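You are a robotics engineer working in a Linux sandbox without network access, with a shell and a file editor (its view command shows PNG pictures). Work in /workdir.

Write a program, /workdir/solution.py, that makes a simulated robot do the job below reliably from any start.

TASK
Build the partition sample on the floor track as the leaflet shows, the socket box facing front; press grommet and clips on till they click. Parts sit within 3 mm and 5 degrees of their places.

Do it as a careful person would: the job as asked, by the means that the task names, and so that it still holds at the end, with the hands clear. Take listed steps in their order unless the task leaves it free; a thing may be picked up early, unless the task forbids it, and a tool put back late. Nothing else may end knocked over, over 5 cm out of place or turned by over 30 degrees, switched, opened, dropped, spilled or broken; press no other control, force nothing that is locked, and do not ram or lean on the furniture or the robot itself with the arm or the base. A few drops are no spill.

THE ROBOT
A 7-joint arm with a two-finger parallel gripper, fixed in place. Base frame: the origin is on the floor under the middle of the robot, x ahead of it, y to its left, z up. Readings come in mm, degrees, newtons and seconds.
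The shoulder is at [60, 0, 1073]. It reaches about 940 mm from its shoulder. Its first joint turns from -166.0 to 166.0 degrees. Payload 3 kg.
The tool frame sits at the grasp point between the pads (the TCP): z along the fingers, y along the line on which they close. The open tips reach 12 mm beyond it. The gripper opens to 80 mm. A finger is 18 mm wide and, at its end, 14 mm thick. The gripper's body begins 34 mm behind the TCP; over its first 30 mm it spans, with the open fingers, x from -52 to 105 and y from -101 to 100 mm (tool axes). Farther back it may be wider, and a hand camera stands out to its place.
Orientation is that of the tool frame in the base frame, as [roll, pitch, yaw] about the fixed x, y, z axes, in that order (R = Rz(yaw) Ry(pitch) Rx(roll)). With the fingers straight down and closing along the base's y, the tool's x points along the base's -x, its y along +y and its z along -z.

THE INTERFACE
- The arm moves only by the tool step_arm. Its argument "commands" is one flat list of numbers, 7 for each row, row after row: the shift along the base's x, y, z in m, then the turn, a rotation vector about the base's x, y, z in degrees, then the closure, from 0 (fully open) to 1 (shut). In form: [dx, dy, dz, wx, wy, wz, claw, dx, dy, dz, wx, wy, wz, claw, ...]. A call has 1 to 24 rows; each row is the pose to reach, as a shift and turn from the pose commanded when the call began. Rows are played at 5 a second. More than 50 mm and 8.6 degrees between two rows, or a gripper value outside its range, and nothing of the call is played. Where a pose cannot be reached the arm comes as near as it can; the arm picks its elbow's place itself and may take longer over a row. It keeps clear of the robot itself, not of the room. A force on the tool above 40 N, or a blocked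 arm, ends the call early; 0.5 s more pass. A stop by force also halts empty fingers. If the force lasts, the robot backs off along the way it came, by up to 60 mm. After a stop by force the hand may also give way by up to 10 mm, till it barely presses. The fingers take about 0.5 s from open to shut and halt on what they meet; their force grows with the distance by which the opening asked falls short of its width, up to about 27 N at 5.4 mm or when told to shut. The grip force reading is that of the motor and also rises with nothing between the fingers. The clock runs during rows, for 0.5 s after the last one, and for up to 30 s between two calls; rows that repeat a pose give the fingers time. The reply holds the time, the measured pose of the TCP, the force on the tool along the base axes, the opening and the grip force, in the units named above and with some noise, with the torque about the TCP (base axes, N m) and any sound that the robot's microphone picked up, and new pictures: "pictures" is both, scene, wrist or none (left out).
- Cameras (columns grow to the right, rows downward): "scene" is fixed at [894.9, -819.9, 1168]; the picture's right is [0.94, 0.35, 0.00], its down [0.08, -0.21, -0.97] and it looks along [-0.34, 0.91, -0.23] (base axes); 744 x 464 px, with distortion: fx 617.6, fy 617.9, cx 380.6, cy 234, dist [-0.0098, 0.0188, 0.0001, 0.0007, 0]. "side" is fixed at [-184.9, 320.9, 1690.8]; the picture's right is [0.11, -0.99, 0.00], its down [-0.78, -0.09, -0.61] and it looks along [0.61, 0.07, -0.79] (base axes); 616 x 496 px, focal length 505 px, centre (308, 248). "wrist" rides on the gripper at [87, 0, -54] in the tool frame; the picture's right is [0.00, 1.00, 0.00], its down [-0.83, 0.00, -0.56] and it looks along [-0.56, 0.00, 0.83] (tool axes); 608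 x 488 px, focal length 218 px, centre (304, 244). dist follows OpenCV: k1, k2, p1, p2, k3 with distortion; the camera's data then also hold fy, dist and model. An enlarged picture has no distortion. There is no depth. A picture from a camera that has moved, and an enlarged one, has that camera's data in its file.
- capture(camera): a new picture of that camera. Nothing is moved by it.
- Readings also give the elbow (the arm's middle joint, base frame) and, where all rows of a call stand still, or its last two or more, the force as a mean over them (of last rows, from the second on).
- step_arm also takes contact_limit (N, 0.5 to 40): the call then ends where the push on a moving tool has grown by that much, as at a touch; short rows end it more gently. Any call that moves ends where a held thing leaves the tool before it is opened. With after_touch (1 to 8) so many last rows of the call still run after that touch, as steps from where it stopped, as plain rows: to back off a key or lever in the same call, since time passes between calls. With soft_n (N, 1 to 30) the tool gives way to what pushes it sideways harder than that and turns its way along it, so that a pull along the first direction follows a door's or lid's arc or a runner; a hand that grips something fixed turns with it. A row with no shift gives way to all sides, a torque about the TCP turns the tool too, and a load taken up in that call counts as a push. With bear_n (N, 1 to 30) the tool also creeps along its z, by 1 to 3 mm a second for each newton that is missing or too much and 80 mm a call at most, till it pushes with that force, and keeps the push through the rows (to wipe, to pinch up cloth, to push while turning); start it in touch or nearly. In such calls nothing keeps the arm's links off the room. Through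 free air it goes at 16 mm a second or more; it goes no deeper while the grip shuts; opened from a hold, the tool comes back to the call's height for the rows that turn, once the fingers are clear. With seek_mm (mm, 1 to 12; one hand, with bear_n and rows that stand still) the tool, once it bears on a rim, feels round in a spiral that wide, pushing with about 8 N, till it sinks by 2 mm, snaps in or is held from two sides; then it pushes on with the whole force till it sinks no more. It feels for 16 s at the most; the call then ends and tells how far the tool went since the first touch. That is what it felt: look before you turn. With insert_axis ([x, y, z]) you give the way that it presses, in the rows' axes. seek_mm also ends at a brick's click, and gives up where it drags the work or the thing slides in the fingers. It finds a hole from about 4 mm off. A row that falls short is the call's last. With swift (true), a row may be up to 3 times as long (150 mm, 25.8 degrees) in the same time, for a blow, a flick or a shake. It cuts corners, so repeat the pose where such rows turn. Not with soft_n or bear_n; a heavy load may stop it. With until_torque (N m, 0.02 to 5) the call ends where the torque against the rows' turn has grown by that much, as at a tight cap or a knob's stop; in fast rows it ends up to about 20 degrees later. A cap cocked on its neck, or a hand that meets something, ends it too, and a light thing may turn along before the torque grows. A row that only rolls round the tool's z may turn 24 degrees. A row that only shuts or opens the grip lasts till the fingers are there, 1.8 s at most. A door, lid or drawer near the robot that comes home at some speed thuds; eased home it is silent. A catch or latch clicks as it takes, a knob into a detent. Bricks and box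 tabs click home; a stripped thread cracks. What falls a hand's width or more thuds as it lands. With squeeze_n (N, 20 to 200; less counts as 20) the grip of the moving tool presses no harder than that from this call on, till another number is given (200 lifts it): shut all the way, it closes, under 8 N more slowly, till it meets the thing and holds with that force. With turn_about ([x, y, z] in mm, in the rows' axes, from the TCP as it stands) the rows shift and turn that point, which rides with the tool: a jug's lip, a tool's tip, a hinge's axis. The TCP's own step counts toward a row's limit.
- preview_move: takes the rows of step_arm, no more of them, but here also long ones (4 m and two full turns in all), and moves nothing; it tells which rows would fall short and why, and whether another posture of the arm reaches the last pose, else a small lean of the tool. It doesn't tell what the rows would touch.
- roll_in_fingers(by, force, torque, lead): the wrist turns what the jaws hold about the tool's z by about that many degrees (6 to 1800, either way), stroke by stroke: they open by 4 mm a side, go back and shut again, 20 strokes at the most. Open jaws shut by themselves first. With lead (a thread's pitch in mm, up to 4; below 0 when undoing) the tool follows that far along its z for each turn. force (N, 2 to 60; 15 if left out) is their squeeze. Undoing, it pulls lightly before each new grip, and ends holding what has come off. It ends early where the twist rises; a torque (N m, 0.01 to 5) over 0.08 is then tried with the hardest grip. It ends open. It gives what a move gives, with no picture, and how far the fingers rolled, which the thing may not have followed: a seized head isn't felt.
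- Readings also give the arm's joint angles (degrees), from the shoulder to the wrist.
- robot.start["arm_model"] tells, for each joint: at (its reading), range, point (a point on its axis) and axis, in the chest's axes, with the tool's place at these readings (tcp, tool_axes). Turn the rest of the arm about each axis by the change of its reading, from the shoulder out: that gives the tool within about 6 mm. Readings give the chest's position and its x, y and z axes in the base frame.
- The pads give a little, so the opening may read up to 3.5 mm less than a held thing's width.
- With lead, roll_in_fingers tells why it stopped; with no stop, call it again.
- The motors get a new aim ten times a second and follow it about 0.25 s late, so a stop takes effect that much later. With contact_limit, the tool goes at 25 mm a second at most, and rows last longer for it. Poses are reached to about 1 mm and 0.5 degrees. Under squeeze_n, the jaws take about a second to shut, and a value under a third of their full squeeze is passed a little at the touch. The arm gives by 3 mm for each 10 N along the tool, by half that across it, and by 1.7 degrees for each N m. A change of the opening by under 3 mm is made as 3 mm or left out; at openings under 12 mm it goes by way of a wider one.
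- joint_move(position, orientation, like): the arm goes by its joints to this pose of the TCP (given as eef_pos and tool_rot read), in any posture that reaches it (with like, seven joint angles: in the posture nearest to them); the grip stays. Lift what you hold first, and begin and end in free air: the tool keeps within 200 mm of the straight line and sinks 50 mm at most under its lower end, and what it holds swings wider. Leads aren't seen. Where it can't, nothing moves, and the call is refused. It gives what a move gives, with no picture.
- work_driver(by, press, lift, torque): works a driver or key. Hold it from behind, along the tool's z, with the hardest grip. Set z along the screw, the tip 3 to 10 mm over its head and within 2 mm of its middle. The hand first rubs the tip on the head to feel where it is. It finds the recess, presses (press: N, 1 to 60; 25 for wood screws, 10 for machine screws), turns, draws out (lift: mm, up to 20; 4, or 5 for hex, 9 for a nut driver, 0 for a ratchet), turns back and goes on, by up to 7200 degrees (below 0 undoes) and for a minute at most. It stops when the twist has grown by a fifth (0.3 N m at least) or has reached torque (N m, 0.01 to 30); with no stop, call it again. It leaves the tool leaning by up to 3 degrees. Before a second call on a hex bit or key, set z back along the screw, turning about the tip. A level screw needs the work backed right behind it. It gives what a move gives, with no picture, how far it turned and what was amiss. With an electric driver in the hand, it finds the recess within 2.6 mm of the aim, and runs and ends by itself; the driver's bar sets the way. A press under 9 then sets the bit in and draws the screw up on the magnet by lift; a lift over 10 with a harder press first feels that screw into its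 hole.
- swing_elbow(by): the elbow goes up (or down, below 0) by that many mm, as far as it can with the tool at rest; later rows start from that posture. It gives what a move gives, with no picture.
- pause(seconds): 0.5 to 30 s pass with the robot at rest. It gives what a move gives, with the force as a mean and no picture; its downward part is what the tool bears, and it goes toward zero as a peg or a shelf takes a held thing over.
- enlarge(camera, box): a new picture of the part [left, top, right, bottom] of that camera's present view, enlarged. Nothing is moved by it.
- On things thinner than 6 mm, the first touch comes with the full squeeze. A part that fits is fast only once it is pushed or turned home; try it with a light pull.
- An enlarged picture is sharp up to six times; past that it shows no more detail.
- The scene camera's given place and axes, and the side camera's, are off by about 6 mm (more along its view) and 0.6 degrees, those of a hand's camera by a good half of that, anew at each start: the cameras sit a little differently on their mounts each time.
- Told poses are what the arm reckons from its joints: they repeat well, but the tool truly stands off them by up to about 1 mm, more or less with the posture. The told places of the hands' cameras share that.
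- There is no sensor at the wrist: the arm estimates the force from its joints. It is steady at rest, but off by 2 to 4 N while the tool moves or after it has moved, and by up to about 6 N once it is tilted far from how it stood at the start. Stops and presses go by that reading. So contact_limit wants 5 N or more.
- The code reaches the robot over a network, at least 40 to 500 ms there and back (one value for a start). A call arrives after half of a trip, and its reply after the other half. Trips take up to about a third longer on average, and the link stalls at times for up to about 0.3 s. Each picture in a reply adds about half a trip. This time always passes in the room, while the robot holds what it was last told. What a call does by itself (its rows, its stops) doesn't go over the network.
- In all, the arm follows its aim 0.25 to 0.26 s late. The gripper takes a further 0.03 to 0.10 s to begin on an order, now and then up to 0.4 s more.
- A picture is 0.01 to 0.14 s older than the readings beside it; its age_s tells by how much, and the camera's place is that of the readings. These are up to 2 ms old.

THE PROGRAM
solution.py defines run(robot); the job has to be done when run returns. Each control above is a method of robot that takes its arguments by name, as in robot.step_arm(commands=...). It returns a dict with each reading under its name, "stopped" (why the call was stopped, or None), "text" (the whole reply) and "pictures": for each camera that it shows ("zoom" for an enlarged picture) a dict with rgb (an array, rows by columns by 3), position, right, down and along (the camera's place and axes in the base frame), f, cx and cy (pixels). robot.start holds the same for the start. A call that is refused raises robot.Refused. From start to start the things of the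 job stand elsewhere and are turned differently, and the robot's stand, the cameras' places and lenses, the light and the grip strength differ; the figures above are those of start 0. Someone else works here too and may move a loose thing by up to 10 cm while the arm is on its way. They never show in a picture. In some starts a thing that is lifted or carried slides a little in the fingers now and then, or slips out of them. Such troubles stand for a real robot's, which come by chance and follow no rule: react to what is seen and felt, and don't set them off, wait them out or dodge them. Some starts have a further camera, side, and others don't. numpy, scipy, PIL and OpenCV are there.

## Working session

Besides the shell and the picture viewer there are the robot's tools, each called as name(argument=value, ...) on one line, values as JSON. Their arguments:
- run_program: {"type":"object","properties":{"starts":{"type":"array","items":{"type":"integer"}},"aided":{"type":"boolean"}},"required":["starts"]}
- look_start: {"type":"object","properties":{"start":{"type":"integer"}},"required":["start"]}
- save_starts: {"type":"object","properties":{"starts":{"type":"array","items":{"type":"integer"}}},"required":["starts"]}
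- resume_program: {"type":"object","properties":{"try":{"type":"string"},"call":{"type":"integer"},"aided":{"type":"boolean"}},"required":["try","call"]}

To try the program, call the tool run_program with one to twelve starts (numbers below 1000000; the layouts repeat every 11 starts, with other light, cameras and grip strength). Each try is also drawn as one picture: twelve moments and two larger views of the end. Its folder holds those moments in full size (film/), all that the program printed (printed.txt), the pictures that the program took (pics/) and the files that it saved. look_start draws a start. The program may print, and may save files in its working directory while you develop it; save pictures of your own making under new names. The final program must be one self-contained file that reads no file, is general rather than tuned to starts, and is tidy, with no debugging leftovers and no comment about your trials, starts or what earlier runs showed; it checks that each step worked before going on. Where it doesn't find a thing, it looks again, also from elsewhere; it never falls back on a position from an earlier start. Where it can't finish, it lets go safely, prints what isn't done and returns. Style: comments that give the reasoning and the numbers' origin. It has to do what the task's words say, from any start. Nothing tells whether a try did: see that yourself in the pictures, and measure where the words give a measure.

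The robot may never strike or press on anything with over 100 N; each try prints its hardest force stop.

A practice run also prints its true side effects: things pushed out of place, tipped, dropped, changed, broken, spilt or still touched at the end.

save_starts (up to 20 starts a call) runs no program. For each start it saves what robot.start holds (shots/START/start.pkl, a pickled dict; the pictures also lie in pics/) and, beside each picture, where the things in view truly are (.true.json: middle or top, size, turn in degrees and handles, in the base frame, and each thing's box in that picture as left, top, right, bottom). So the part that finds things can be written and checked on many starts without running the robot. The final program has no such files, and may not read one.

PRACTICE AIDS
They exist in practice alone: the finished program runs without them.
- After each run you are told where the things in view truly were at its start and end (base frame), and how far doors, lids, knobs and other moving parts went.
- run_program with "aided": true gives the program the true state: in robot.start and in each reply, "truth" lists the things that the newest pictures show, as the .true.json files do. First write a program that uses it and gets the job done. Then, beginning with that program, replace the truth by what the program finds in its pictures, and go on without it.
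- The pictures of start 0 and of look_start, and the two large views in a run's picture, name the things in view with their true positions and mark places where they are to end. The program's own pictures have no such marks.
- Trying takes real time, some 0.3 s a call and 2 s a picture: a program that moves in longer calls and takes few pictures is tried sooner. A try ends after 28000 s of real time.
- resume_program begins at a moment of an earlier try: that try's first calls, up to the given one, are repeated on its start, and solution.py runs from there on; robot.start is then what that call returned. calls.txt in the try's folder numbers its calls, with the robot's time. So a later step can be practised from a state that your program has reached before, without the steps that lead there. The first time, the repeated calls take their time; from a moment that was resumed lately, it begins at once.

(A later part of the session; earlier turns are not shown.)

```bash
cd /workdir; cat src/f_arm.py src/g_moves.py
```

```text
# ---------------------------------------------------------------------------
# The arm: its geometry, and the calls that move it.
# ---------------------------------------------------------------------------


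def pointing_down(yaw, lean=0.0):
    """A tool whose camera looks toward yaw; lean above 0 lifts the camera and steepens its view."""
    return turn('z', yaw) @ np.diag([-1.0, 1, -1, 1]) @ turn('y', lean)


class Chain:
    """The joints as the robot describes them; all methods work on many postures at once."""

    def __init__(self, start):
        model = start['arm_model']
        chest = shift(*start['chest position'])
        chest[:3, :3] = np.array(start['chest axes']).T
        self.at = np.array(model['at'])
        self.points = apply(chest, model['point'])
        self.axes = unit(np.array(model['axis']) @ chest[:3, :3].T)
        self.tool = shift(*model['tcp'])
        self.tool[:3, :3] = Rotation.from_matrix(np.array(model['tool_axes']).T).as_matrix()
        self.tool = chest @ self.tool
        self.shoulder = self.points[0]
        # The robot picks its own elbow, so leave it room at every stop. The arm is fully
        # stretched with the fourth joint at 27 degrees.
        self.low, self.high = (np.array(model['range']) + (9, -9)).T
        self.low[3] = 36
        wrist = apply(inv(self.tool), self.points[4])
        self.wrist_aside, self.wrist_back = np.hypot(*wrist[:2]), -wrist[2]
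        self.span = np.linalg.norm(self.forward(self.low[None])[1][0, 4] - self.shoulder)

    def may_reach(self, poses):
        """A quick test that sorts out tool poses whose wrist lies beyond the stretched arm."""
        to = self.shoulder - poses[:, :3, 3] + self.wrist_back * poses[:, :3, 2]
        along = (to * poses[:, :3, 2]).sum(1)
        return np.hypot(np.linalg.norm(np.cross(to, poses[:, :3, 2]), axis=1) - self.wrist_aside, along) < self.span

    def forward(self, joints):
        """The tool's poses, and the joints' points and axes."""
        n = len(joints)
        pose = np.tile(np.eye(4), (n, 1, 1))
        points, axes = np.zeros((n, 7, 3)), np.zeros((n, 7, 3))
        for i, angle in enumerate(np.radians(joints - self.at).T):
            points[:, i] = pose[:, :3, :3] @ self.points[i] + pose[:, :3, 3]
            axes[:, i] = pose[:, :3, :3] @ self.axes[i]
            cross = np.cross(np.eye(3), self.axes[i])
            step = np.tile(np.eye(4), (n, 1, 1))
            step[:, :3, :3] += np.sin(angle)[:, None, None] * cross + (1 - np.cos(angle))[:, None, None] * (cross @ cross)
            step[:, :3, 3] = self.points[i] - step[:, :3, :3] @ self.points[i]
            pose = pose @ step
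        return pose @ self.tool, points, axes

    def solve(self, goals, near=None, leeway=0.0):
        """Postures with the elbow up for these tool poses, and which of them are reached.
        leeway: how many degrees of the room at the stops may be used."""
        goals, low, high = np.array(goals), self.low - leeway, self.high + leeway
        if near is None:
            wrist = goals[:, :3, 3] - 200 * goals[:, :3, 2] - self.shoulder
            azimuth = heading(wrist.T)
            roll = (azimuth - heading(goals[:, :3, 1].T) + 90 + 225) % 360 - 225
            joints = np.tile([0.0, 15, 0, 105, 0, 60, 0], (len(goals), 1))
            joints[:, 0], joints[:, 6] = azimuth, roll
        else:
            joints = np.array(np.broadcast_to(near, (len(goals), 7)), float)
        for step in range(45):
            joints = np.clip(joints, low, high)
            poses, points, axes = self.forward(joints)
            # A radian of turn counts like 300 mm of way.
            error = np.c_[goals[:, :3, 3] - poses[:, :3, 3], 300 * Rotation.from_matrix(
                goals[:, :3, :3] @ poses[:, :3, :3].transpose(0, 2, 1)).as_rotvec()]
            slopes = np.concatenate([np.cross(axes, poses[:, None, :3, 3] - points), 300 * axes], 2)
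            ease = np.zeros_like(joints)
            if step < 30:
                ease[:, 2] = -0.3 * joints[:, 2]
                ease += 0.3 * (np.clip(joints, self.low + 15, self.high - 15) - joints)
            ease = np.radians(ease)
            rest = error - np.einsum('nj,njk->nk', ease, slopes)
            share = np.linalg.solve(slopes.transpose(0, 2, 1) @ slopes + 100 * np.eye(6), rest[..., None])
            change = np.degrees(ease + (slopes @ share)[..., 0])
            joints = joints + change / np.maximum(1, np.abs(change).max(1, keepdims=True) / 25)
        return np.clip(joints, low, high), np.linalg.norm(error, axis=1) < 1

    def strain(self, joints):
        """0 for an easy posture, about 1 for each joint at its stop."""
        room = np.minimum(joints - self.low, self.high - joints)
        return (np.clip(1 - room / 25, 0, 1) ** 2).sum(-1) + (joints[..., 2] / 60) ** 2 + (joints[..., 4] / 120) ** 2

    def forearm(self, joints):
        """Middles of balls of 58 mm that hold the forearm. It bows out to the side toward the wrist."""
        _, points, axes = self.forward(np.atleast_2d(joints))
        return np.stack([points[:, 4] + share * (points[:, 3] - points[:, 4]) + side * axes[:, 5]
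                         for share in (0, 0.15, 0.3, 0.5, 0.75) for side in (-75, 0, 75)], 1)


class Arm:
    """Moves are given from the measured pose, so a call that stopped short leaves no error behind."""

    def __init__(self, robot):
        self.robot = robot
        self.chain = Chain(robot.start)
        self.mount = Mount()
        self.opening = 80.0
        self.clicks = 0
        self.note(robot.start)
        self.lens = robot.start['pictures']['wrist']
        self.seat = inv(self.pose) @ camera_of(self.lens)

    def note(self, reply):
        self.pose = shift(*reply['eef_pos'])
        self.pose[:3, :3] = Rotation.from_euler('xyz', reply['tool_rot'], degrees=True).as_matrix()
        self.joints = np.array(reply['joint angles'])
        self.width, self.squeeze = reply['width'], reply['grasp_force']
        self.force, self.torque = np.array(reply['wrist_force']), np.array(reply['ft_torque'])
        self.stopped = reply['stopped']
        self.text = reply['text']
        self.clicks += any(word in str(reply.get('heard')) for word in ('snap', 'click'))
        trace('reply', {k: v for k, v in reply.items() if k not in KNOWN and v})  # DEV
        return reply

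    def follow(self, poses, **options):
        """Plays these tool poses as rows; False if the robot stopped on the way."""
        poses = list(poses)
        if poses and (np.array(apart(self.pose, poses[0])) > (45, 8)).any():
            poses[:1] = straight(self.pose, poses[0], 10)
        while poses:
            rows, start = [], self.pose
            for pose in poses[:24]:
                rows += list((pose[:3, 3] - start[:3, 3]) / 1000)
                rows += list(Rotation.from_matrix(pose[:3, :3] @ start[:3, :3].T).as_rotvec(degrees=True))
                rows.append(1 - self.opening / 80)
            poses = poses[24:]
            self.note(self.robot.step_arm(commands=[float(v) for v in rows], **options))
            if self.stopped or 'out of reach' in self.text:
                return False
        return True

    def line(self, goal, step=25.0, **options):
        """Goes straight to a pose, by step mm a row."""
        return self.follow(straight(self.pose, goal, step), **options)

    def feel(self, goal, step=4.0, limit=8.0):
        """Goes straight to a pose unless it touches something. The force reading wanders by 4 N."""
        return self.line(goal, step, contact_limit=limit)

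    def lift_elbow(self):
        """The robot lets its elbow sink sideways as the wrist turns, which costs reach."""
        if abs(self.joints[2]) > 25:
            self.note(self.robot.swing_elbow(by=200))

    def settle(self, goal, within=0.2):
        """Takes out the last half millimetre that a move leaves."""
        for _ in range(3):
            way, angle = apart(self.pose, goal)
            if (way < within and angle < 0.15) or not self.line(goal):
                break

    def grip(self, opening):
        self.opening = float(np.clip(opening, 0, 80))
        self.follow([self.pose] * 3)

    def rest(self):
        """Lets the arm come to rest and returns the mean force on it."""
        self.note(self.robot.pause(seconds=0.5))
        return self.force

    def imagine(self, tool, width=None):
        """The view that the hand camera would have from a tool pose, without a picture."""
        camera = tool @ self.seat
        picture = dict(self.lens, position=camera[:3, 3], right=camera[:3, 0], down=camera[:3, 1], along=camera[:3, 2])
        return View(picture, self.mount, tool, self.width if width is None else width)

    def photo(self, points=None):
        """A picture by the hand camera, enlarged to these points or else whole."""
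        rows, columns = self.lens['rgb'].shape[:2]
        size = np.array([columns, rows])
        low, span = np.zeros(2), size
        if points is not None:
            pixels = np.clip(self.imagine(self.pose).project(points)[0], 0, size)
            # Enlarging is sharp up to six times; the margin covers the camera's seat.
            span = size * np.clip(((np.ptp(pixels, axis=0) + 14) / size).max(), 1 / 6, 1)
            low = np.clip((pixels.min(0) + pixels.max(0) - span) / 2, 0, size - span)
        reply = self.robot.enlarge(camera='wrist', box=[int(v) for v in np.r_[low, low + span]])
        view = View(reply['pictures']['zoom'], self.mount, self.pose, self.width)
        keep(view, reply)  # DEV
        return view


# ---------------------------------------------------------------------------
# Moving about the bench without touching anything.
# ---------------------------------------------------------------------------

BENCH = 740.0            # a workbench's usual height; it is measured with the floor track
SHELF = 8.0              # the rack and the holder carry their parts this high over the bench
LEEWAY = 5.0             # degrees by which a move may come nearer to the joints' stops than a plan
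# The robot's own column, and the mast on the back corner of its stand.
STAND = Thing(Shape([drum(105, (740, 1170), 60, 0), drum(30, (740, 1800), -165, 170)]), np.eye(4))


class Trouble(Exception):
    """A step that didn't work out; the job looks again and goes on from what it sees."""


class Mover:
    """Knows what stands on the bench and takes the hand, and what it holds, round it."""

    def __init__(self, robot):
        self.arm = Arm(robot)
        self.chain = self.arm.chain
        self.bench = BENCH
        self.tallest = LEAFLET.shape.high[2] + 15        # how high a thing may stand of which nothing is known
        self.fixtures = []       # the floor track, the leaflet, the rack and the holder
        self.parts = []
        self.held = None

    def things(self, but=()):
        return [t for t in self.fixtures + self.parts if t is not self.held and t not in but]

    def moving(self, tool):
        """The hand and its load with the tool at this pose."""
        return hand_at(tool, self.arm.width) + ([Thing(self.held.shape, tool @ self.held.pose)] if self.held else [])

    def arm_room(self, joints, things):
        """The gap between the forearm and these things or the bench."""
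        balls = self.chain.forearm(joints).reshape(-1, 3)
        gaps = [t.shape.gap(apply(inv(t.pose), balls)).min() for t in things]
        return min(gaps + [balls[:, 2].min() - self.bench]) - 58

    def room(self, poses, joints, enough=25.0):
        """The smallest gap along a way. Loose things may have been moved since they were
        seen, so all that moves should also stay over the tallest of them."""
        things = self.things()
        least = min(enough, self.arm_room(joints, things))
        for pose in poses:
            moving = self.moving(pose)
            least = min(clearance(moving, things + [STAND], least), max(lowest(moving) - self.bench - self.tallest + 15, 8))
        return least

    def sweep(self, start, end, joints, end_joints):
        """Tool poses along which the joints turn evenly; that way the wrist unwinds as it must."""
        poses = self.chain.forward(np.linspace(joints, end_joints, 100))[0]
        # Rows of 32 mm or 7 degrees at most, shorter at both ends so that the load isn't jerked.
        steps = [max(way / 32, angle / 7, 1e-6) for way, angle in map(apart, poses[:-1], poses[1:])]
        done = np.r_[0, np.cumsum(steps)]
        n = int(done[-1]) + 3
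        pace = np.minimum(1, np.minimum(np.arange(1, n + 1), np.arange(n, 0, -1)) / 3)
        shares = np.interp(np.cumsum(pace) / pace.sum() * done[-1], done, np.linspace(0, 1, 100))
        joints = joints + np.outer(shares, end_joints - joints)
        # The model is a millimetre off; blend that out so that both ends are exact.
        first, last = inv(poses[0]) @ start, inv(poses[-1]) @ end
        poses = self.chain.forward(joints)[0]
        return [pose @ between(first, last, share) for pose, share in zip(poses, shares)], joints

    def ascent(self, pose, height, near=None, step=20.0):
        """The way from a pose up till all that moves is this high over the bench, and the posture at its
        top. It leads straight up as far as the arm can; then it veers, turns or rights the tool as needed."""
        inward, place = unit((self.chain.shoulder - pose[:3, 3]) * (1, 1, 0)), shift(*pose[:3, 3])
        upright = place @ pointing_down(heading(pose[:3, 1]) - 90)
        turns = [pose, between(pose, upright, 0.5), upright] + [place @ turn('z', a) @ inv(place) @ pose for a in both(25)]
        turns = [shift(z=max(0, self.bench + height - lowest(self.moving(turned)))) @ turned for turned in turns]
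        tops = [shift(*inward * way) @ turned for turned in turns for way in (0, 15, 30, 60, 120, 200, -40)]
        knees = [between(pose, tops[0], share) for share in np.linspace(1, 0, 8)]
        joints, reached = self.chain.solve(tops + knees, near, LEEWAY)
        for i in np.flatnonzero(reached[:len(tops)]):
            knee = knees[np.argmax(np.r_[reached[len(tops):-1], True])]
            return [pose] + straight(pose, knee, step) + straight(knee, tops[i], step), joints[i]
        return None

    def way(self, goal, joints, height):
        """Up to a height, across, and down: the room that it leaves and its three legs."""
        arm = self.arm
        start = self.ascent(arm.pose, height, arm.joints) if height else ([arm.pose], arm.joints)
        end = self.ascent(goal, height, joints) if height else ([goal], joints)
        if not start or not end:
            return -1, None
        up, down = start[0][1:], end[0][-2::-1]
        across, postures = self.sweep(start[0][-1], end[0][-1], start[1], end[1])
        things = self.things() + [STAND]
        if any(clearance(self.moving(pose), things, 2) < 0 for pose in up + down[:-1]):
            return -1, None
        return self.room(across, postures), (up, across, down)

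    def travel(self, goal):
        """Takes the tool to a pose in free air by the lowest way that is clear. Where the
        robot can't follow that way, it goes on by another one."""
        arm = self.arm
        joints, reached = self.chain.solve([goal], leeway=LEEWAY)
        heights = [0, 165, 195, 230, 290, 370] if reached[0] else []
        for _ in range(3):
            best = -1, None, None
            for height in heights:
                room, legs = self.way(goal, joints[0], height)
                if room > best[0] + 2:
                    best = room, legs, height
                if room >= 24:
                    break
            if best[0] < 3:
                break
            up, across, down = best[1]
            heights.remove(best[2])
            if arm.follow(up + across):
                arm.lift_elbow()
                if down or apart(arm.pose, goal)[0] > 1.5:
                    arm.follow(down or [goal])
            trace('travel', len(up), len(across), len(down), 'room %.0f' % best[0], arm.joints)  # DEV
            if arm.stopped:
                raise Trouble('the arm was stopped on its way')
            if max(apart(arm.pose, goal)) < 4:
                return
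        raise Trouble('there is no way to a pose')

    def rise(self, height):
        """Goes up till all that moves is this high over the bench, or as far as the arm can."""
        arm = self.arm
        way = self.bench + height - lowest(self.moving(arm.pose))
        if way > 1:
            up = self.ascent(arm.pose, height, arm.joints, 12)
            arm.follow(up[0][1:] if up else straight(arm.pose, shift(z=way) @ arm.pose, 12))

    def facing(self, target, yaw, lean, distance):
        """The tool pose that has target 14 degrees above the picture's middle, well clear of the fingers."""
        pose = pointing_down(yaw, lean)
        return shift(*target - apply(pose @ self.arm.seat, distance * unit(np.array([0, -0.25, 1])))) @ pose

    def turn_to(self, target, yaw, lean, distance):
        """Brings the camera to face target, as near to this yaw and lean as is easy; False if it can't."""
        tries = np.array(list(itertools.product(range(-180, 180, 15), range(-30, 41, 10), (1, 1.3))))
        poses = [self.facing(target, yaw + turned, leant, distance * farther) for turned, leant, farther in tries]
        joints, reached = self.chain.solve(poses)
        cost = np.abs(tries[:, 0]) / 45 + np.abs(tries[:, 1] - lean) / 12 + 4 * tries[:, 2] + self.chain.strain(joints)
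        good = (i for i in np.argsort(cost) if reached[i] and self.room([poses[i]], joints[i]) >= 24)
        for i in itertools.islice(good, 0, 12, 4):
            with contextlib.suppress(Trouble):
                self.travel(poses[i])
                self.arm.rest()
                return True
        return False
```

```bash
cd /workdir; cat src/g_survey.py src/h_grasp.py
```

```text
# ---------------------------------------------------------------------------
# Looking over the bench, at first and whenever something isn't where it was.
# ---------------------------------------------------------------------------

FIELD = 660.0, 350.0     # how far along and across the floor track parts are looked for: the whole bench
# How the kit comes laid out, the plainest parts first. Any other way of lying is tried after these.
LAID_OUT = {GREEN: shift(z=SHELF), PINK: shift(z=SHELF), HEAD: np.eye(4), WOOL: np.eye(4), BOX: np.eye(4),
            CONDUIT: shift(z=SHELF), STUD: np.eye(4), CLIP: CLIP.resting(turn('y', 90)), GROMMET: np.eye(4)}


def outline(*things, margin=8.0):
    """Points that a picture of these things has to take in."""
    return np.vstack([apply(t.pose, block(*zip(t.shape.low - margin, t.shape.high + margin))) for t in things])


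class Surveyor(Mover):

    def __init__(self, robot):
        super().__init__(robot)
        self.base = self.home = None     # the floor track, and its pose as first measured
        self.built = {}                  # the parts that are in, by the name of their place
        self.lost = []                   # the kinds of the parts that are missing, and where they were last
        self.trodden = None              # corners of the rectangle in which things have stood, in the track's frame

    def loose(self):
        return [part for part in self.parts if part is not self.held and part not in self.built.values()]

    def look(self, target, points, sides):
        """Pictures of these points. Each side is a turn from the way that the arm reaches, a lean and a distance."""
        outward = heading(target - self.chain.shoulder)
        return [self.arm.photo(points) for turned, lean, distance in sides
                if self.turn_to(target, outward + turned, lean, distance)]

    def far_side(self):
        """Across the floor track, away from the robot."""
        floor = self.floor()
        return floor[:3, 1] * np.sign(floor[:3, 1] @ (floor[:3, 3] - self.chain.shoulder))

    def sweep_bench(self, turned=0.0):
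        """Pictures in a zigzag along the bench, so that each spot is seen from several places."""
        views, floor, back = [], self.floor(), self.far_side()
        for k, along in enumerate(np.linspace(-430, 430, 6)):
            target = apply(floor, (along, 0, PLATE)) + 60 * (-1) ** k * back
            if self.turn_to(target, heading(back) + turned * (-1) ** k, (20, 0)[k % 2], 440):
                views.append(self.arm.photo(apply(floor, block((along - 200, along + 200), both(240), (0, 120)))))
        return views

    def floor(self):
        return self.base.pose @ shift(z=-PLATE)

    def find_track(self):
        """The fixed camera is aimed at the work, so the search begins on its axis."""
        scene = camera_of(self.arm.robot.start['pictures']['scene'])
        aim = scene[:3, 3] + scene[:3, 2] * (BENCH + 110 - scene[2, 3]) / scene[2, 2] - self.chain.shoulder
        for swing, reach in [(0, np.clip(np.hypot(*aim[:2]), 400, 700))] + [(a, 520) for a in (25, -25, 60, -60, 100, -100)]:
            spot = shift(*self.chain.shoulder[:2], BENCH) @ turn('z', heading(aim) + swing) @ shift(reach)
            views = self.look(spot[:3, 3], None, [(0, 0, 480)])
            for base in hunt(BASE, [shift(z=PLATE)], views, [], spot, (450, 450)):
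                if worth(base, views, []) > 0.55:
                    return base, views
        raise Trouble('the floor track was not found')

    def find_leaflet(self, views):
        """It is the tallest thing on the bench, so the hand stays high till it is found. Its plain outline
        is easily matched by chance; the real one scores 0.8. The search begins behind the floor track."""
        for along, across in ((0, 300), (-400, 300), (400, 300), (-550, 0), (550, 0)):
            target = apply(self.floor(), (along, 0, 140)) + across * self.far_side()
            views += self.look(target, None, [(30, -20, 480), (-30, -20, 480)])
            for sheet in hunt(LEAFLET, [np.eye(4)], views, self.fixtures, self.floor(), (FIELD[0], FIELD[1] + 100), 3):
                if worth(sheet, views, self.fixtures) > 0.68:
                    self.fixtures.append(sheet)
                    self.tallest = SHELF + GREEN.shape.high[2]
                    return

    def survey(self):
        """Finds the floor track, the leaflet and all the parts, and calibrates the hand camera; returns its views."""
        arm = self.arm
        arm.opening = 0.0                # shut fingers hide the least
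        self.base, views = self.find_track()
        self.fixtures.append(self.base)
        views += self.sweep_bench()
        arm.mount.tint = np.median(np.vstack([view.image[::8, ::8].reshape(-1, 3) for view in views]), axis=0)
        calibrate(self.base, views, [], arm.mount)
        self.find_leaflet(views)
        # Views from all round, near and far, tell the camera's shift from its turn.
        views += self.look(self.base.pose[:3, 3], outline(self.base), [
            (0, -20, 330), (-90, 35, 260), (-90, -20, 420), (90, -20, 330), (90, 35, 420), (0, 30, 260)])
        calibrate(self.base, views, self.fixtures, arm.mount)
        turn_to_front(self.base, views, self.fixtures)
        self.home, self.bench = self.base.pose, self.floor()[2, 3]
        trace('calibrated', self.home[:3, 3], heading(self.home[:3, 0]), six(twist(arm.mount.six)), agreement(self.base, views))  # DEV
        for sheet in self.things([self.base]):
            seat(sheet, views, self.fixtures, 12)
            self.fixtures.append(Thing(PROP, sheet.pose))
        for kind, rest in LAID_OUT.items():
            wanted = sum(place.kind is kind for place in PLACES)
            missing = wanted - self.gather(kind, wanted, [rest], views, self.floor(), FIELD)
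            self.lost += [(kind, None)] * missing
        feet = [thing for thing in self.things() if thing.shape not in (GREEN.shape, PINK.shape)]
        feet = np.vstack([apply(inv(self.home) @ thing.pose, thing.shape.corners)[:, :2] for thing in feet])
        self.trodden = feet.min(0), feet.max(0)
        return views

    def gather(self, kind, wanted, rests, views, floor, half):
        """Takes up to wanted parts that the views show into the list of known things; returns how many."""
        count = 0
        for part in hunt(kind, rests, views, self.things(), floor, half, wanted):
            if count < wanted and self.inspect(part, views):
                count += 1
                self.parts.append(part)
                if lowest([part]) > self.bench + SHELF / 2:
                    self.note_support(part, views)
                trace('found', kind.name, part.middle, heading(part.pose[:3, 0]), part.pose[2, :3])  # DEV
        return count

    def inspect(self, part, views):
        """Looks closer, from side after side, till it is clear that a part is there and which way round."""
        others, close = self.things(), []
        for turned in (0, 70, -70, 140, None):
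            lead = turn_right_way(part, views + close, others) if part.kind is not PINK else np.inf
            score = worth(part, close or views, others)
            trace('inspect', part.kind.name, '%.2f lead %.1f' % (score, lead), [v.number for v in close])  # DEV
            if score > SURE and lead > 2 or turned is None or len(close) > 1 and lead > 2:
                return score > DOUBTFUL + 0.05
            close += self.look(part.middle, outline(part, margin=20), [(turned, -5, 270)])
            seat(part, views + close, others)

    def note_support(self, part, views):
        """A board stands in the rack, the conduit in its holder; the hand has to keep off these too."""
        if part.kind is CONDUIT:
            spot = shift(*part.middle[:2], self.bench)
            self.fixtures += hunt(HOLDER, [np.eye(4)], views, self.fixtures, spot, (6, 6))[:1]
        elif part.kind in BOARDS:
            self.fixtures.append(Thing(RACK, part.pose))
        if part.kind is PINK and part.pose[:3, 0] @ self.home[:3, 0] < 0:
            part.pose = part.pose @ HALF_Z       # it looks the same both ways; leave it as it stands

    def forget(self, part):
        """The part no longer counts as built in."""
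        self.built = {name: other for name, other in self.built.items() if other is not part}

    def lose(self, part):
        self.lost.append((part.kind, apply(self.arm.pose, part.middle) if part.held else part.middle))
        self.parts.remove(part)
        self.forget(part)
        if part is self.held:
            self.held = None

    def review(self, views):
        """Checks that the loose parts in these views still stand where they did; False if one doesn't."""
        others, still = self.things(), True
        for part in self.loose():
            seen = agreement(part, views, others, 1.0)
            if seen.count > max(40, 0.5 * seen.offered, 0.2 * len(part.shape.marks)) and seen.share < DOUBTFUL:
                seat(part, views, others, 6)
                trace('review', part.kind.name, seen, worth(part, views, others), [v.number for v in views])  # DEV
                if worth(part, views, others) < DOUBTFUL + 0.05:
                    self.lose(part)
                    still = False
        return still

    def find_lost(self):
        """Looks for each missing part near where it was, and then over the whole bench."""
        while self.lost:
            kind, last = self.lost[0]
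            rests = [kind.resting(rest) for rest in kind.rests] + [LAID_OUT[kind]] * (kind in (GREEN, PINK, CONDUIT))
            views, found = [], False
            if last is not None:
                spot = shift(*last[:2], self.bench)
                views = self.look(spot[:3, 3], apply(spot, drum(200, (0, 130))), [(0, 20, 400), (60, -5, 400), (-60, -5, 400)])
                self.review(views)
                found = self.gather(kind, 1, rests, views, spot, (220, 220))
            if not found:
                views += self.sweep_bench(50)
                self.review(views)
                found = self.gather(kind, 1, rests, views, self.floor(), FIELD)
            if not found:
                raise Trouble('the %s was not found' % kind.name)
            self.lost.pop(0)


# ---------------------------------------------------------------------------
# Choosing a grasp that suits both where a part is and where it is to go.
# ---------------------------------------------------------------------------

SPARE = 16.0             # the fingers come down this much wider than the part
LET_GO = 7.0             # and open by this much to let go of it
STAND_OFF = 14.0         # the last look at a part is taken with the fingertips this far from it
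# The hand's underside for a part between the fingers: from x, to x, and its z, with 3 mm to spare.
UNDERSIDE = (-24, 24, -31), (-56, -22, -39), (71, 116, -45), (-49, 49, -105)

Grasps = collections.namedtuple('Grasps', 'pose width depth touch size cost')
Plan = collections.namedtuple('Plan', 'cost grasp width depth goal number')


def pinch_grasps(shape, pinch, axes):
    """Slides the pads over a pinch's faces, from every direction."""
    cell = max(0.75, np.sqrt(np.ptp(pinch.xs) * np.ptp(pinch.zs)) / 45)
    xs, zs = (np.linspace(*span, 2 * int(np.ptp(span) / cell) + 1)[1::2] for span in (pinch.xs, pinch.zs))
    face = block(xs, [0], zs)
    cell_area = np.ptp(pinch.xs) * np.ptp(pinch.zs) / len(face)
    for lean, flip in itertools.product(range(0, 360, 10 if pinch.round else 5), (0, 180)):
        tool = pointing_down(flip, lean)
        seen, body = apply(inv(tool), face), apply(inv(axes @ tool), shape.skeleton)
        beside = body[(np.abs(body[:, 1]) > pinch.width / 2 + 1) & (np.abs(body[:, 1]) < pinch.width / 2 + 34)]
        low, high = seen[:, 0].min(), seen[:, 0].max()
        for x in np.linspace(low, high, 2 * (3 if pinch.round else 13) + 1)[1:-1]:
            strip = seen[np.abs(seen[:, 0] - x) < 9]
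            deepest = min([beside[np.abs(beside[:, 0] - x) < 11.2, 2].min(initial=np.inf) - 14]
                          + [body[(body[:, 0] > x + a) & (body[:, 0] < x + b), 2].min(initial=np.inf) - z
                             for a, b, z in UNDERSIDE])
            for depth in (7, 9.5, 12, 16, 22):
                z = strip[:, 2].min() - cell / 2 + depth - 12
                under = strip[np.abs(strip[:, 2] - z - 3) < 9]
                if z > deepest or len(under) * cell_area < 45:
                    continue
                touch = under.mean(0)
                size = np.linalg.norm(under - touch, axis=1).mean()
                # Prefer much of the pad in touch, about its middle, and a reserve for sliding.
                cost = (pinch.cost + 120 / (len(under) * cell_area) + 8 / depth
                        + ((touch[0] - x) / 4) ** 2 + ((touch[2] - z - 3) / 7) ** 2)
                yield axes @ tool @ shift(x, 0, z), pinch.width, depth, apply(axes @ tool, touch), size, cost


@functools.lru_cache(maxsize=None)
def grasps_of(kind):
    """All the ways to pinch a kind of part, in its own frame."""
    found = [grasp for pinch in kind.pinches for spin in (range(0, 180, 15) if pinch.round and kind is BOX else [0])
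             for grasp in pinch_grasps(kind.shape, pinch, turn('z', spin) @ pinch.axes)]
    return Grasps(*map(np.array, zip(*found)))


def fouls(kind, grasp, width):
    """True if the open fingers would meet the part itself, say the bridge beside a clip's leg."""
    return any(clearance([Thing(fingers(round(width + wider)), grasp)], [Thing(kind.shape, np.eye(4))], 2) < 1.5
               for wider in (LET_GO, SPARE))


# A few points on the hand's underside, and on a fingertip whose pad lies at y = 0.
PROBES = np.vstack([PALM.skeleton, CAMERA.skeleton])
PROBES = PROBES[np.unique((PROBES / 22).round(), axis=0, return_index=True)[1]]
PROBES = PROBES[PROBES[:, 2] > -130]
TIP = block(both(9), (0, 14), [12])


class Relief:
    """The heights of things on a 3 mm grid: a rough test of very many poses of the hand at once."""

    def __init__(self, things, bench):
        corners = [apply(thing.pose, thing.shape.corners) for thing in things]
        self.low = np.vstack(corners).min(0)[:2] - 9
        self.heights = np.zeros(self.cells(np.vstack(corners)).max(0) + 4)
        for thing, points in zip(things, corners):
            (left, near), (right, far) = self.cells(points).min(0), self.cells(points).max(0) + 1
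            grid = block(self.low[0] + 3 * np.arange(left, right), self.low[1] + 3 * np.arange(near, far), [bench])
            back, sky = inv(thing.pose), 1e6
            share = thing.shape.cut(apply(back, (*thing.middle[:2], bench + sky)), apply(back, grid), 0.5)
            patch = self.heights[left:right, near:far]
            np.maximum(patch, (bench + sky * (1 - np.minimum(share, 2))).reshape(patch.shape), out=patch)

    def cells(self, points):
        return np.round((points[..., :2] - self.low) / 3).astype(int)

    def clear(self, tools, openings):
        tips = [(TIP + openings[:, None, None] * (0, 0.5, 0)) * (1, side, 1) for side in both(1)]
        points = np.concatenate(tips + [np.broadcast_to(PROBES, (len(tools),) + PROBES.shape)], axis=1)
        points = points @ tools[:, :3, :3].transpose(0, 2, 1) + tools[:, None, :3, 3]
        cells = np.clip(self.cells(points), 0, np.array(self.heights.shape) - 1)
        return (points[..., 2] > self.heights[cells[..., 0], cells[..., 1]]).all(1)


class Planner(Surveyor):

    def __init__(self, robot):
        super().__init__(robot)
        self.shunned = []        # tool poses at which something went wrong; the next try is to differ

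    def awkwardness(self, kind, grasps, pose):
        """For each grasp, how bad it is with the part at this pose; inf if the hand would meet the bench."""
        up = pose[2] @ grasps.pose                  # the tool's axes' heights, and its own
        tilt = np.degrees(np.arccos(np.clip(-up[:, 2], -1, 1)))
        body = (up[:, :3] @ np.vstack([PALM.corners, CAMERA.corners]).T).min(1)
        tips = 12 * up[:, 2] - 9 * np.abs(up[:, 0]) - (grasps.width / 2 + SPARE / 2 + 14) * np.abs(up[:, 1])
        spare = up[:, 3] - self.bench + np.minimum(body - 1.5, tips)
        lever = np.linalg.norm(np.cross(grasps.touch - kind.shape.middle, pose[2, :3]), axis=1)
        cost = (tilt / 25) ** 2 + 0.2 * kind.heft * lever / grasps.size + np.maximum(0, 4 - spare) / 4
        return np.where((tilt < 62) & (spare > 1.5), cost, np.inf)

    def rated(self, kind, grasps, poses, wider, relief):
        """The awkwardness of every grasp at each of these poses; inf where it is plainly out of reach or blocked."""
        known, costs = {}, np.full((len(poses), len(grasps.pose)), np.inf)
        for row, pose in zip(costs, poses):
            key = pose[2].round(2).tobytes()
            if key not in known:
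                known[key] = self.awkwardness(kind, grasps, pose)
            some = np.flatnonzero(known[key] < np.inf)
            some = some[self.chain.may_reach(pose @ grasps.pose[some])]
            some = some[relief.clear(pose @ grasps.pose[some], np.minimum(80, grasps.width[some] + wider))]
            row[some] = known[key][some]
        return costs

    def best_tool(self, tools, costs, width, depth, rise, things, margin=1.0):
        """Of these tool poses, the one that the hand can best come to, leave, and rise from
        by rise mm, with margin mm to spare: its cost and its number."""
        tried = np.flatnonzero(costs < np.inf)
        best = np.inf, None
        if not len(tried):
            return best
        backs = tools[tried] @ shift(z=-depth - STAND_OFF)
        joints, reached = self.chain.solve(np.vstack([tools[tried], shift(z=rise) @ tools[tried], backs]))
        joints = joints.reshape(3, -1, 7)
        costs = np.where(reached.reshape(3, -1).all(0), costs[tried] + 0.27 * self.chain.strain(joints).sum(0), np.inf)
        for failed in self.shunned:
            costs += [8 * np.exp(-np.sum((np.array(apart(failed, tool)) / 20) ** 2)) for tool in tools[tried]]
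        for n in np.argsort(costs):
            if costs[n] + 0.3 >= best[0]:
                break
            tool, back = tools[tried[n]], backs[n]
            ways = [tool, between(tool, back, 0.5)] + [shift(z=z) @ back for z in (0, 30, 60, 90)]
            least = min(10.0, self.arm_room(joints[:, n], things) - 10)
            for pose in ways + [shift(z=z) @ tool for z in range(20, int(rise), 20)]:
                least = clearance(hand_at(pose, width), things + [STAND], least) if least >= margin else least
            if least >= margin:
                best = min(best, (costs[n] + 3 / (least - margin + 1), tried[n]), key=lambda option: option[0])
        return best

    def plan(self, part, things, goals, entry=10.0):
        """The best grasp for bringing part, among things, to one of the goals from entry mm above it."""
        kind, grasps, relief = part.kind, grasps_of(part.kind), Relief(things, self.bench)
        starts, goals = part.pose @ np.array(kind.twins), np.array(goals)
        taking = self.rated(kind, grasps, starts, SPARE, relief)
        some = taking.min(0) < np.inf
        grasps, taking = Grasps(*(field[some] for field in grasps)), taking[:, some]
        putting = 1.5 * self.rated(kind, grasps, goals, LET_GO, relief)
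        bound = grasps.cost + taking.min(0) + putting.min(0) + 0.6
        # Grasps from one direction and near each other mostly fare alike, so each family sends three at a time.
        sent, queue, best = collections.Counter(), [], None
        for i in np.argsort(bound)[:np.isfinite(bound).sum()]:
            family = np.r_[grasps.pose[i, :3, :3].ravel() * 20, grasps.pose[i, :3, 3] / 25].round().astype(int).tobytes()
            queue.append((sent[family] // 3, bound[i], i))
            sent[family] += 1
        queue = (i for _, _, i in sorted(queue) if not fouls(kind, grasps.pose[i], grasps.width[i]))
        for tries, i in enumerate(queue):
            if tries >= 250 or best and (tries >= 40 or bound[i] >= best.cost):
                break
            pose, width, depth = grasps.pose[i], grasps.width[i], grasps.depth[i]
            take, s = self.best_tool(starts @ pose, taking[:, i], min(80, width + SPARE), depth, 35, things)
            if s is not None:
                put, g = self.best_tool(goals @ pose, putting[:, i], width + LET_GO, depth, entry + 30, things)
                if grasps.cost[i] + take + put < (best.cost if best else np.inf):
                    twin = kind.twins[s]
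                    best = Plan(grasps.cost[i] + take + put, twin @ pose, width, depth, goals[g] @ inv(twin), g)
        return best

    def spots(self, kind, rest, things):
        """Places on the bench where a part so turned has room, the roomiest and handiest first: poses
        on the bench's top. The bench runs along the floor track and lies under all that has stood on it."""
        floor, (low, high) = self.floor(), self.trodden
        grid = block(np.arange(low[0] + 40, high[0] - 40, 20), np.arange(low[1] + 40, high[1] - 40, 20), [0])
        points = apply(floor, grid + (0, 0, 10))
        room = np.min([t.shape.gap(apply(inv(t.pose), points)) for t in things], axis=0)
        worth = np.minimum(room, 190) - 0.3 * np.abs(np.linalg.norm((points - self.chain.shoulder)[:, :2], axis=1) - 540)
        found, places = [], []
        for i in np.argsort(-worth):
            if len(found) < 3 and room[i] > 30 and all(np.linalg.norm(grid[i] - other) > 90 for other in found):
                found.append(grid[i])
        for spot, yaw in itertools.product(found, range(0, 360, 30)):
            lying = shift(*spot) @ turn('z', yaw) @ kind.resting(rest)
            inner = apply(lying, kind.shape.core.corners)[:, :2]
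            if (inner > low).all() and (inner < high).all() and clearance([Thing(kind.shape, floor @ lying)], things, 12) >= 12:
                places.append(floor @ shift(*spot) @ turn('z', yaw))
        return places

    def free_poses(self, kind, rests, things):
        return [place @ kind.resting(rest) for rest in rests for place in self.spots(kind, rest, things)]

    def stages(self, kind, goals):
        """The ways in which a part can lie on the bench: how many carries each is from the goals, the
        turn, and the turns from which it can be let go. A clip rocks onto its legs from a lean of
        25 degrees (its middle of mass is 24 mm over feet 22 mm long), so 12 are safe."""
        leans = [np.eye(4)] + [turn(axis, a) for axis in 'xy' for a in both(12) if kind in (CLIP, GROMMET)]
        left = [(rest, [lean @ rest for lean in leans]) for rest in kind.lies]
        grasps, found = grasps_of(kind), []
        useful = np.any([(goal @ grasps.pose)[:, 2, 2] < -np.cos(np.radians(35)) for goal in goals], axis=0)
        for carries in (1, 2, 3):
            next_to = [stage for stage in left
                       if (useful & (self.awkwardness(kind, grasps, self.floor() @ kind.resting(stage[0])) < np.inf)).any()]
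            left = [stage for stage in left if not any(stage is other for other in next_to)]
            for rest, releases in next_to:
                found.append((carries, rest, releases))
                for release in releases:
                    useful = useful | (self.awkwardness(kind, grasps, self.floor() @ kind.resting(release)) < np.inf)
        return found

    def detour(self, part, things, goals, entry, most):
        """The first carry of a way that sets part down, so many times at most, and takes it anew:
        its plan and where the part will lie."""
        kind = part.kind
        for carries, rest, releases in self.stages(kind, goals):
            places = self.spots(kind, rest, things) if carries <= most else []
            for _ in range(4):
                stops = [place @ kind.resting(release) for place in places for release in releases]
                plan = stops and self.plan(part, things, stops)
                if not plan:
                    break
                place = places[plan.number // len(releases)]
                there = Part(kind, place @ kind.resting(rest) @ inv(stops[plan.number]) @ plan.goal)
                if (self.plan(there, things, goals, entry) if carries == 1
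                        else self.detour(there, things, goals, entry, carries - 1)):
                    return plan, there.pose
                places = [other for other in places if apart(place, other)[1] > 35]
        return None
```

```bash
cd /workdir; cat src/i_handle.py
```

```text
# ---------------------------------------------------------------------------
# Taking a part, setting it down, putting it in and pressing it home.
# ---------------------------------------------------------------------------

# A part can slide between the pads, along the tool's x and z, and swing about the line between them.
SLIDES = block(np.arange(-9, 9.1, 1.5), np.arange(-6, 15.1, 1.5), np.arange(-21, 21.1, 1.5))
SLIDE_MOVES = np.array([shift(x, 0, z) @ turn('y', angle) for x, z, angle in SLIDES])
# Where to aim (mm) at each try to get a part in. The closest fits leave 0.6 mm a side.
DITHER = (0, 0), (0, 0), (0.9, 0), (-0.9, 0), (0, 0.9), (0, -0.9), (1.8, 0), (-1.8, 0)
# The task allows 3 mm and 5 degrees; the rest is left for errors of measuring.
NEAR_ENOUGH = 2.2, 3.5


class Handler(Planner):

    def __init__(self, robot):
        super().__init__(robot)
        self.hold = None         # the plan by which the held part was taken
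        self.grip_width = 0.0
        self.origins = []        # where it can go back to
        self.slots = []          # the poses from which boards have been taken out of the rack
        self.aim = None          # the tool pose that the work at hand leads to
        self.clicked = set()     # the names of the places whose parts have clicked home

    def in_room(self, part):
        return Thing(part.shape, self.arm.pose @ part.pose) if part.held else part

    def in_sample(self, part):
        return (np.abs(apply(inv(self.home), part.middle)[:2]) < BASE.shape.high[:2]).all()

    def goals(self, place):
        return self.home @ shift(z=place.loose) @ place.pose @ np.array(place.kind.twins)

    def still_photo(self, *things, margin=8.0):
        self.arm.rest()
        return self.arm.photo(outline(*map(self.in_room, things), margin=margin))

    def feel_height(self, views):
        """The pictures leave a doubt of 2 mm about how far the fingertips lie ahead of the camera.
        A light touch on a block of the floor track (20 mm high) settles it."""
        arm = self.arm
        tools = np.array([self.home @ shift(x, 0, 20 + 12) @ pointing_down(yaw) for x in both(55.5) for yaw in range(0, 360, 30)])
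        number = self.best_tool(shift(z=5) @ tools, np.zeros(len(tools)), 0, 0, 25, self.things(), 4)[1]
        if number is None:
            return
        self.travel(shift(z=30) @ tools[number])
        touched = arm.feel(shift(z=6) @ tools[number]) and not arm.feel(shift(z=-8) @ tools[number], 1)
        error = arm.pose[2, 3] - tools[number, 2, 3]
        trace('felt', touched, error, self.home[2, 3] + error, arm.force)  # DEV
        arm.line(shift(z=30) @ tools[number], 10)
        if touched and abs(error) < 4:
            calibrate(self.base, views, self.things(), arm.mount, self.home[2, 3] + error)
            self.home, self.bench = self.base.pose, self.floor()[2, 3]
            for thing in self.things([self.base]):
                thing.pose = shift(z=error) @ thing.pose

    def confirm(self, part, view):
        """Measures a part anew where it stood; one that isn't there any more is lost."""
        others = self.things()
        was = part.pose  # DEV
        fit([(part, level_axes(part), (2, 2, 0.5, 0.7, 0.7, 2))], [view], others)
        trace('confirm', part.kind.name, six(inv(was) @ part.pose), agreement(part, [view], others), '%.2f' % worth(part, [view], others), view.number)  # DEV
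        seen = agreement(part, [view], others, 0.7)
        if seen.count > 25 and seen.share < DOUBTFUL:
            self.lose(part)
            raise Trouble('the %s is not where it was' % part.kind.name)

    def take(self, part, plan):
        """Looks from above, looks again from close by, and only then closes in and grips."""
        arm, name = self.arm, part.kind.name

        def tool(back=0.0):
            return part.pose @ plan.grasp @ shift(z=-back)

        back, self.aim = plan.depth + STAND_OFF, tool()
        arm.grip(plan.width + SPARE)
        height = max(self.tallest + 20, lowest(self.moving(tool(back))) - self.bench + 40)
        up = self.ascent(tool(back), height, step=5)
        if not up:
            raise Trouble('the %s is out of reach' % name)
        self.travel(up[0][-1])
        view = self.still_photo(part, margin=90)
        if not self.review([view]):
            raise Trouble('something near the %s has been moved' % name)
        self.confirm(part, view)
        if not arm.follow([shift(*tool(back)[:3, 3] - up[0][0][:3, 3]) @ pose for pose in up[0][::-1]], contact_limit=8):
            raise Trouble('the hand met something on its way to the %s' % name)
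        self.confirm(part, self.still_photo(part))
        if not (arm.feel(tool(back), 5) and arm.feel(tool(), 3)):
            arm.line(tool(back), 10)
            raise Trouble('the fingers met something at the %s' % name)
        arm.settle(tool())
        # The squeeze is at its full 27 N when the opening asked is 5.4 mm short.
        arm.grip(plan.width - 6 if plan.width > 20 else 0)
        trace('grip', name, plan.width, arm.width, arm.squeeze, arm.force, 'off', six(inv(tool()) @ arm.pose))  # DEV
        if not max(1, plan.width - 4.5) < arm.width < plan.width + 2:
            arm.grip(plan.width + SPARE)
            arm.line(tool(back), 10)
            raise Trouble('the fingers did not close on the %s as they should' % name)
        self.origins = [] if self.in_sample(part) else [part.pose @ twin for twin in part.kind.twins]
        self.slots += self.origins if part.kind in BOARDS else []
        self.forget(part)
        self.held, self.hold, self.grip_width = part, plan, arm.width
        # The pads centre the part between them; in their plane it stays where it was.
        miss = untwist(inv(tool()) @ arm.pose) * (1, 0, 1, 0, 1, 0)
        part.pose, part.held = inv(plan.grasp @ twist(miss)), True
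        if not arm.line(shift(z=35) @ arm.pose, 6):
            raise Trouble('the %s did not come away' % name)
        self.check_hold(self.still_photo(part))

    def holding(self):
        """Empty fingers close on to the opening asked."""
        return self.arm.width > self.grip_width - 1.5

    def check_hold(self, view):
        """Measures how the part sits between the fingers, in which it may have slid."""
        part = self.held
        if not self.holding():
            raise Trouble('the %s slipped out of the fingers' % part.kind.name)
        was = part.pose  # DEV
        others, pads = self.things(), inv(part.pose) @ shift(z=12 - min(self.hold.depth, 18) / 2)
        near, far = Thing(part.shape, part.pose, True), Thing(part.shape, part.pose, True)
        fit([(part, pads, (1.5, 0.5, 1.5, 0.7, 2, 1))], [view], others, (1.0, 0.5, 0.25))
        search(far, pads, SLIDE_MOVES, [view], others)
        seen = agreement(part, [view], others)
        best = seen.share if seen.count > 20 else 1.0        # a picture that shows so little proves nothing
        trace('hold', part.kind.name, six(part.pose @ inv(was)), '%.2f %d' % seen[:2], view.number, self.arm.width)  # DEV
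        for slid in (near, far):
            fit([(slid, pads, (3, 1, 3, 2, 3, 2))], [view], others)
            seen = agreement(slid, [view], others)
            share = seen.share - 0.8 / np.sqrt(seen.count + 1)        # a slide has to do better than chance could
            if share > best:
                best, part.pose = share, slid.pose
                trace('  SLID', six(part.pose @ inv(was)), '%.2f' % share)  # DEV

    def let_go(self, lies):
        """Opens the fingers, draws them back and rises; the part is expected at lies."""
        arm, part = self.arm, self.held
        self.held, part.held, part.pose = None, False, lies
        arm.grip(max(self.hold.width + LET_GO, 14))      # under 12 mm the fingers overshoot
        arm.line(arm.pose @ shift(z=-self.hold.depth - STAND_OFF), 5)
        arm.line(shift(z=30) @ arm.pose, 15)

    def set_down(self, goal, lies):
        """Puts the held part on the bench at goal, from which it settles to lies."""
        arm, part = self.arm, self.held

        def tool(height):
            """If making up for a slide would take the hand into the bench, the part is set down askew."""
            for share in np.linspace(0, 1, 6):
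                pose = goal @ between(inv(part.pose), self.hold.grasp, share)
                pose = shift(z=lowest([Thing(part.shape, goal)]) - lowest([Thing(part.shape, pose @ part.pose)])) @ pose
                if lowest(hand_at(pose, self.hold.width + LET_GO)) > self.bench + 1:
                    break
            return shift(z=height) @ pose

        self.aim = tool(0)
        self.travel(tool(35))
        self.check_hold(self.still_photo(part))
        if not (arm.feel(tool(35)) and arm.feel(tool(6))):
            raise Trouble('the %s met something as it was set down' % part.kind.name)
        arm.feel(tool(-0.3), 1.5)
        trace('set down', six(inv(goal) @ arm.pose @ part.pose), arm.stopped, arm.force)  # DEV
        self.still_photo(part)  # DEV
        self.let_go(lies)
        view = self.still_photo(part, margin=30)
        seat(part, [view], self.things(), 8)
        trace('lies', six(inv(lies) @ part.pose))  # DEV
        self.confirm(part, view)

    def best_goal(self, goals, entry, costs=0.0):
        """The number of the goal that suits the held part best as it really sits in the fingers, if any does.
        The hand's shape is rounded outward, so a millimetre of overlap is allowed."""
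        part, hold = self.held, self.hold
        grasp = Grasps(*(np.array([field]) for field in (inv(part.pose), hold.width, hold.depth, part.shape.middle, 1, 0)))
        costs = costs + np.concatenate([self.awkwardness(part.kind, grasp, goal) for goal in goals])
        return self.best_tool(goals @ inv(part.pose), costs, hold.width + LET_GO, hold.depth, entry + 30, self.things(), -1)[1]

    def park(self):
        """Puts the held part back where it was taken from, or else on a free spot. A board needs its rack."""
        kind, goals = self.held.kind, list(self.origins)
        goals += self.free_poses(kind, kind.lies, self.things()) if kind not in BOARDS else []
        number = self.best_goal(np.array(goals), 10, np.arange(len(goals)) >= len(self.origins)) if goals else None
        if number is None:
            raise Trouble('there is nowhere to put the %s down' % kind.name)
        self.hold = self.hold._replace(grasp=inv(self.held.pose))
        self.set_down(goals[number], goals[number])

    def refit(self, views, names):
        """The arm's reckoning is off by up to 1 mm, differently in each posture. So the sample,
        and these parts of it, are measured anew from the posture in which the work is done."""
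        own = {name: inv(self.base.pose) @ part.pose for name, part in self.built.items()}
        self.base.pose = self.home
        others = self.things() + ([self.held] if self.held else [])
        fit([(self.base, np.eye(4), (0.6, 0.6, 0.4, 0.04, 0.04, 0.1))], views, others, (1.0, 0.5, 0.25))
        trace('base', six(inv(self.home) @ self.base.pose), agreement(self.base, views, others), [v.number for v in views])  # DEV
        for name, part in self.built.items():
            part.pose = self.base.pose @ own[name]
        for name in names:
            fit([(self.built[name], np.eye(4), (1, 1, 0.7, 0.7, 0.7, 1))], views, others, (1.5, 1.0, 0.5, 0.25))
            trace('  ', name, six(inv(self.base.pose @ PLACE[name].pose) @ self.built[name].pose), agreement(self.built[name], views, others))  # DEV

    def guidance(self, place):
        """How far the parts that guide this one stand off their places where it meets them (x, y)."""
        mouth = place.pose[:3, 3] + (0, 0, place.entry)
        offsets = []
        for name in place.guides:
            guide, home = self.built[name], PLACE[name].pose
            point = np.clip(apply(inv(home), mouth), guide.shape.low, guide.shape.high)
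            offsets.append(apply(inv(self.base.pose) @ guide.pose, point) - apply(home, point))
        return np.mean(offsets, axis=0)[:2] * place.along if offsets else np.zeros(2)

    def put(self, place):
        """Lowers the held part into its place by sight, ready to stop at a touch, and lets go."""
        arm, part = self.arm, self.held
        number = self.best_goal(self.goals(place), place.entry)
        if number is None:
            raise Trouble('the %s has slid too far in the fingers' % part.kind.name)
        # Name the part's axes anew, so that the chosen twin is the place's own pose.
        twin = part.kind.twins[number]
        part.pose, self.aim = part.pose @ inv(twin), self.goals(place)[number] @ inv(part.pose)
        target = Thing(part.shape, self.home @ place.pose)

        def tool(height, aside=(0, 0)):
            return self.base.pose @ shift(*aside, height) @ place.pose @ inv(part.pose)

        # The part hides much of its place, so look from beside it first: on its own side, or else the robot's.
        side = np.sign(place.pose[1, 3] or apply(inv(self.home), self.chain.shoulder)[1]) * (120 if part.kind is HEAD else 60)
        beside = []
        if self.chain.solve([tool(place.entry + 30, (0, side))])[1][0]:
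            self.travel(tool(place.entry + 30, (0, side)))
            beside = [self.still_photo(self.base, target, *(self.built[name] for name in place.guides))]
            self.refit(beside, place.guides)
        self.travel(tool(place.entry + 30))
        clicks = arm.clicks
        for dither in DITHER:
            arm.line(tool(place.entry + 12), 8)
            view = self.still_photo(part, target, margin=20)
            self.check_hold(view)
            self.refit(beside + [view], place.guides)
            if self.lower(place, tool, self.guidance(place) + dither):
                break
            if not arm.line(shift(z=tool(place.entry + 12)[2, 3] - arm.pose[2, 3]) @ arm.pose, 8):
                raise Trouble('the %s is jammed' % place.name)
        else:
            raise Trouble('the %s does not go in' % place.name)
        self.let_go(arm.pose @ part.pose if place.clicks else self.base.pose @ place.pose)
        self.built[place.name] = part
        if arm.clicks > clicks:
            self.clicked.add(place.name)
        self.measure(place.name)

    def lower(self, place, tool, aim):
        """One try to get the held part in, slowest at the mouth; True if it is deep enough to be let go."""
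        arm, part = self.arm, self.held
        # A board comes down 3 mm clear of the frame, and meets its rail and end stops (22 mm high) last.
        outward = np.array([0, np.sign(place.pose[1, 3])])
        mouth = 24 if part.kind in BOARDS else place.entry
        above = np.r_[np.arange(place.entry + 8, mouth + 5, -4.5), mouth + 4]
        below = np.r_[np.arange(mouth + 2.5, mouth - 4, -1.5), np.arange(mouth - 4, 0, -4.5)]
        below = np.r_[below[below > place.loose + 4], place.loose + np.array([4, 2.5, 1, -0.3, -1.2])]
        above, below = ([tool(height, aim + outward * np.interp(height, (34, 50), (0.3, 3))) for height in heights]
                        for heights in (above, below))
        if arm.follow(above, contact_limit=8):
            arm.settle(above[-1])
            arm.follow(below, contact_limit=8)
        trace('down', place.name, 'aim', aim, 'height %.1f' % ((inv(self.base.pose) @ arm.pose @ part.pose)[2, 3] - place.pose[2, 3]), arm.stopped, arm.force, arm.torque, arm.width, arm.clicks)  # DEV
        # A long part that catches at one end swings in the fingers before the arm feels anything.
        self.check_hold(self.still_photo(part))
        corners = part.shape.corners
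        heights = (apply(inv(self.base.pose) @ arm.pose @ part.pose, corners) - apply(place.pose, corners))[:, 2]
        trace('heights', heights.min(), heights.mean(), heights.max())  # DEV
        return heights.mean() < place.loose + 3 and heights.max() < place.loose + 4.5

    def press(self, name, step, most):
        """Presses on a part's top with both fingertips, side by side across the sample. Each step (mm)
        adds about 2.5 N for each mm; it ends at a click, at most newtons, or at the robot's own stop."""
        arm, part = self.arm, self.built[name]
        top = apply(part.pose, (0, 0, part.shape.high[2]))
        opening = max(0, np.ptp(part.shape.corners[:, 1]) - 20)
        tools = np.array([shift(*top) @ shift(z=12) @ pointing_down(heading(self.home[:3, 0]) + yaw) for yaw in (0, 180)])
        number = self.best_tool(shift(z=3) @ tools, np.zeros(2), opening, 0, 25, self.things([part]))[1]
        if number is None:
            raise Trouble('there is no room to press the %s' % name)
        arm.grip(opening)
        self.travel(shift(z=25) @ tools[number])
        arm.settle(shift(z=3) @ tools[number])
        clicks, idle = arm.clicks, arm.rest()[2]
        for _ in range(int(40 / step)):
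            moved = arm.follow([shift(z=-step) @ arm.pose])
            trace('press', name, 'over home %.2f' % (arm.pose[2, 3] - 12 - apply(self.base.pose @ PLACE[name].pose, (0, 0, part.shape.high[2]))[2]), arm.force, arm.stopped, arm.clicks)  # DEV
            if not moved or arm.clicks > clicks or arm.force[2] - idle > most:
                break
        if arm.clicks > clicks:
            self.clicked.add(name)
        part.pose = self.base.pose @ PLACE[name].pose
        arm.line(shift(z=55) @ tools[number], 10)
        self.measure(name)

    def measure(self, name):
        """Sees how a part sits from where the hand has risen, and in case of doubt from two more sides.
        A board is seen edge-on from there, which always leaves doubt."""
        part = self.built[name]
        start, views = part.pose, [self.still_photo(part, margin=40)]
        self.refit(views, [name])
        seen = agreement(part, views, self.things(), 0.7)
        if self.sits(name) and seen.share > SURE and part.kind not in BOARDS:
            return
        views += self.look(part.middle, outline(part, margin=40), [(60, -15, 280), (-60, -15, 280)])
        self.refit(views, [])
        part.pose = start
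        if not locate(part, views, self.things()):
            self.lose(part)
            raise Trouble('the %s did not stay in its place' % name)
        trace('MEASURED', name, *self.offset(name), agreement(part, views, self.things()), [v.number for v in views])  # DEV

    def offset(self, name):
        """How far a part of the sample is from its place: its middle's shift, and its turn."""
        part, home = self.built[name], self.base.pose @ PLACE[name].pose
        return apply(inv(home), part.middle) - part.shape.middle, apart(home, part.pose)[1]

    def sits(self, name):
        way, angle = self.offset(name)
        return np.linalg.norm(way) < NEAR_ENOUGH[0] and angle < NEAR_ENOUGH[1]
```

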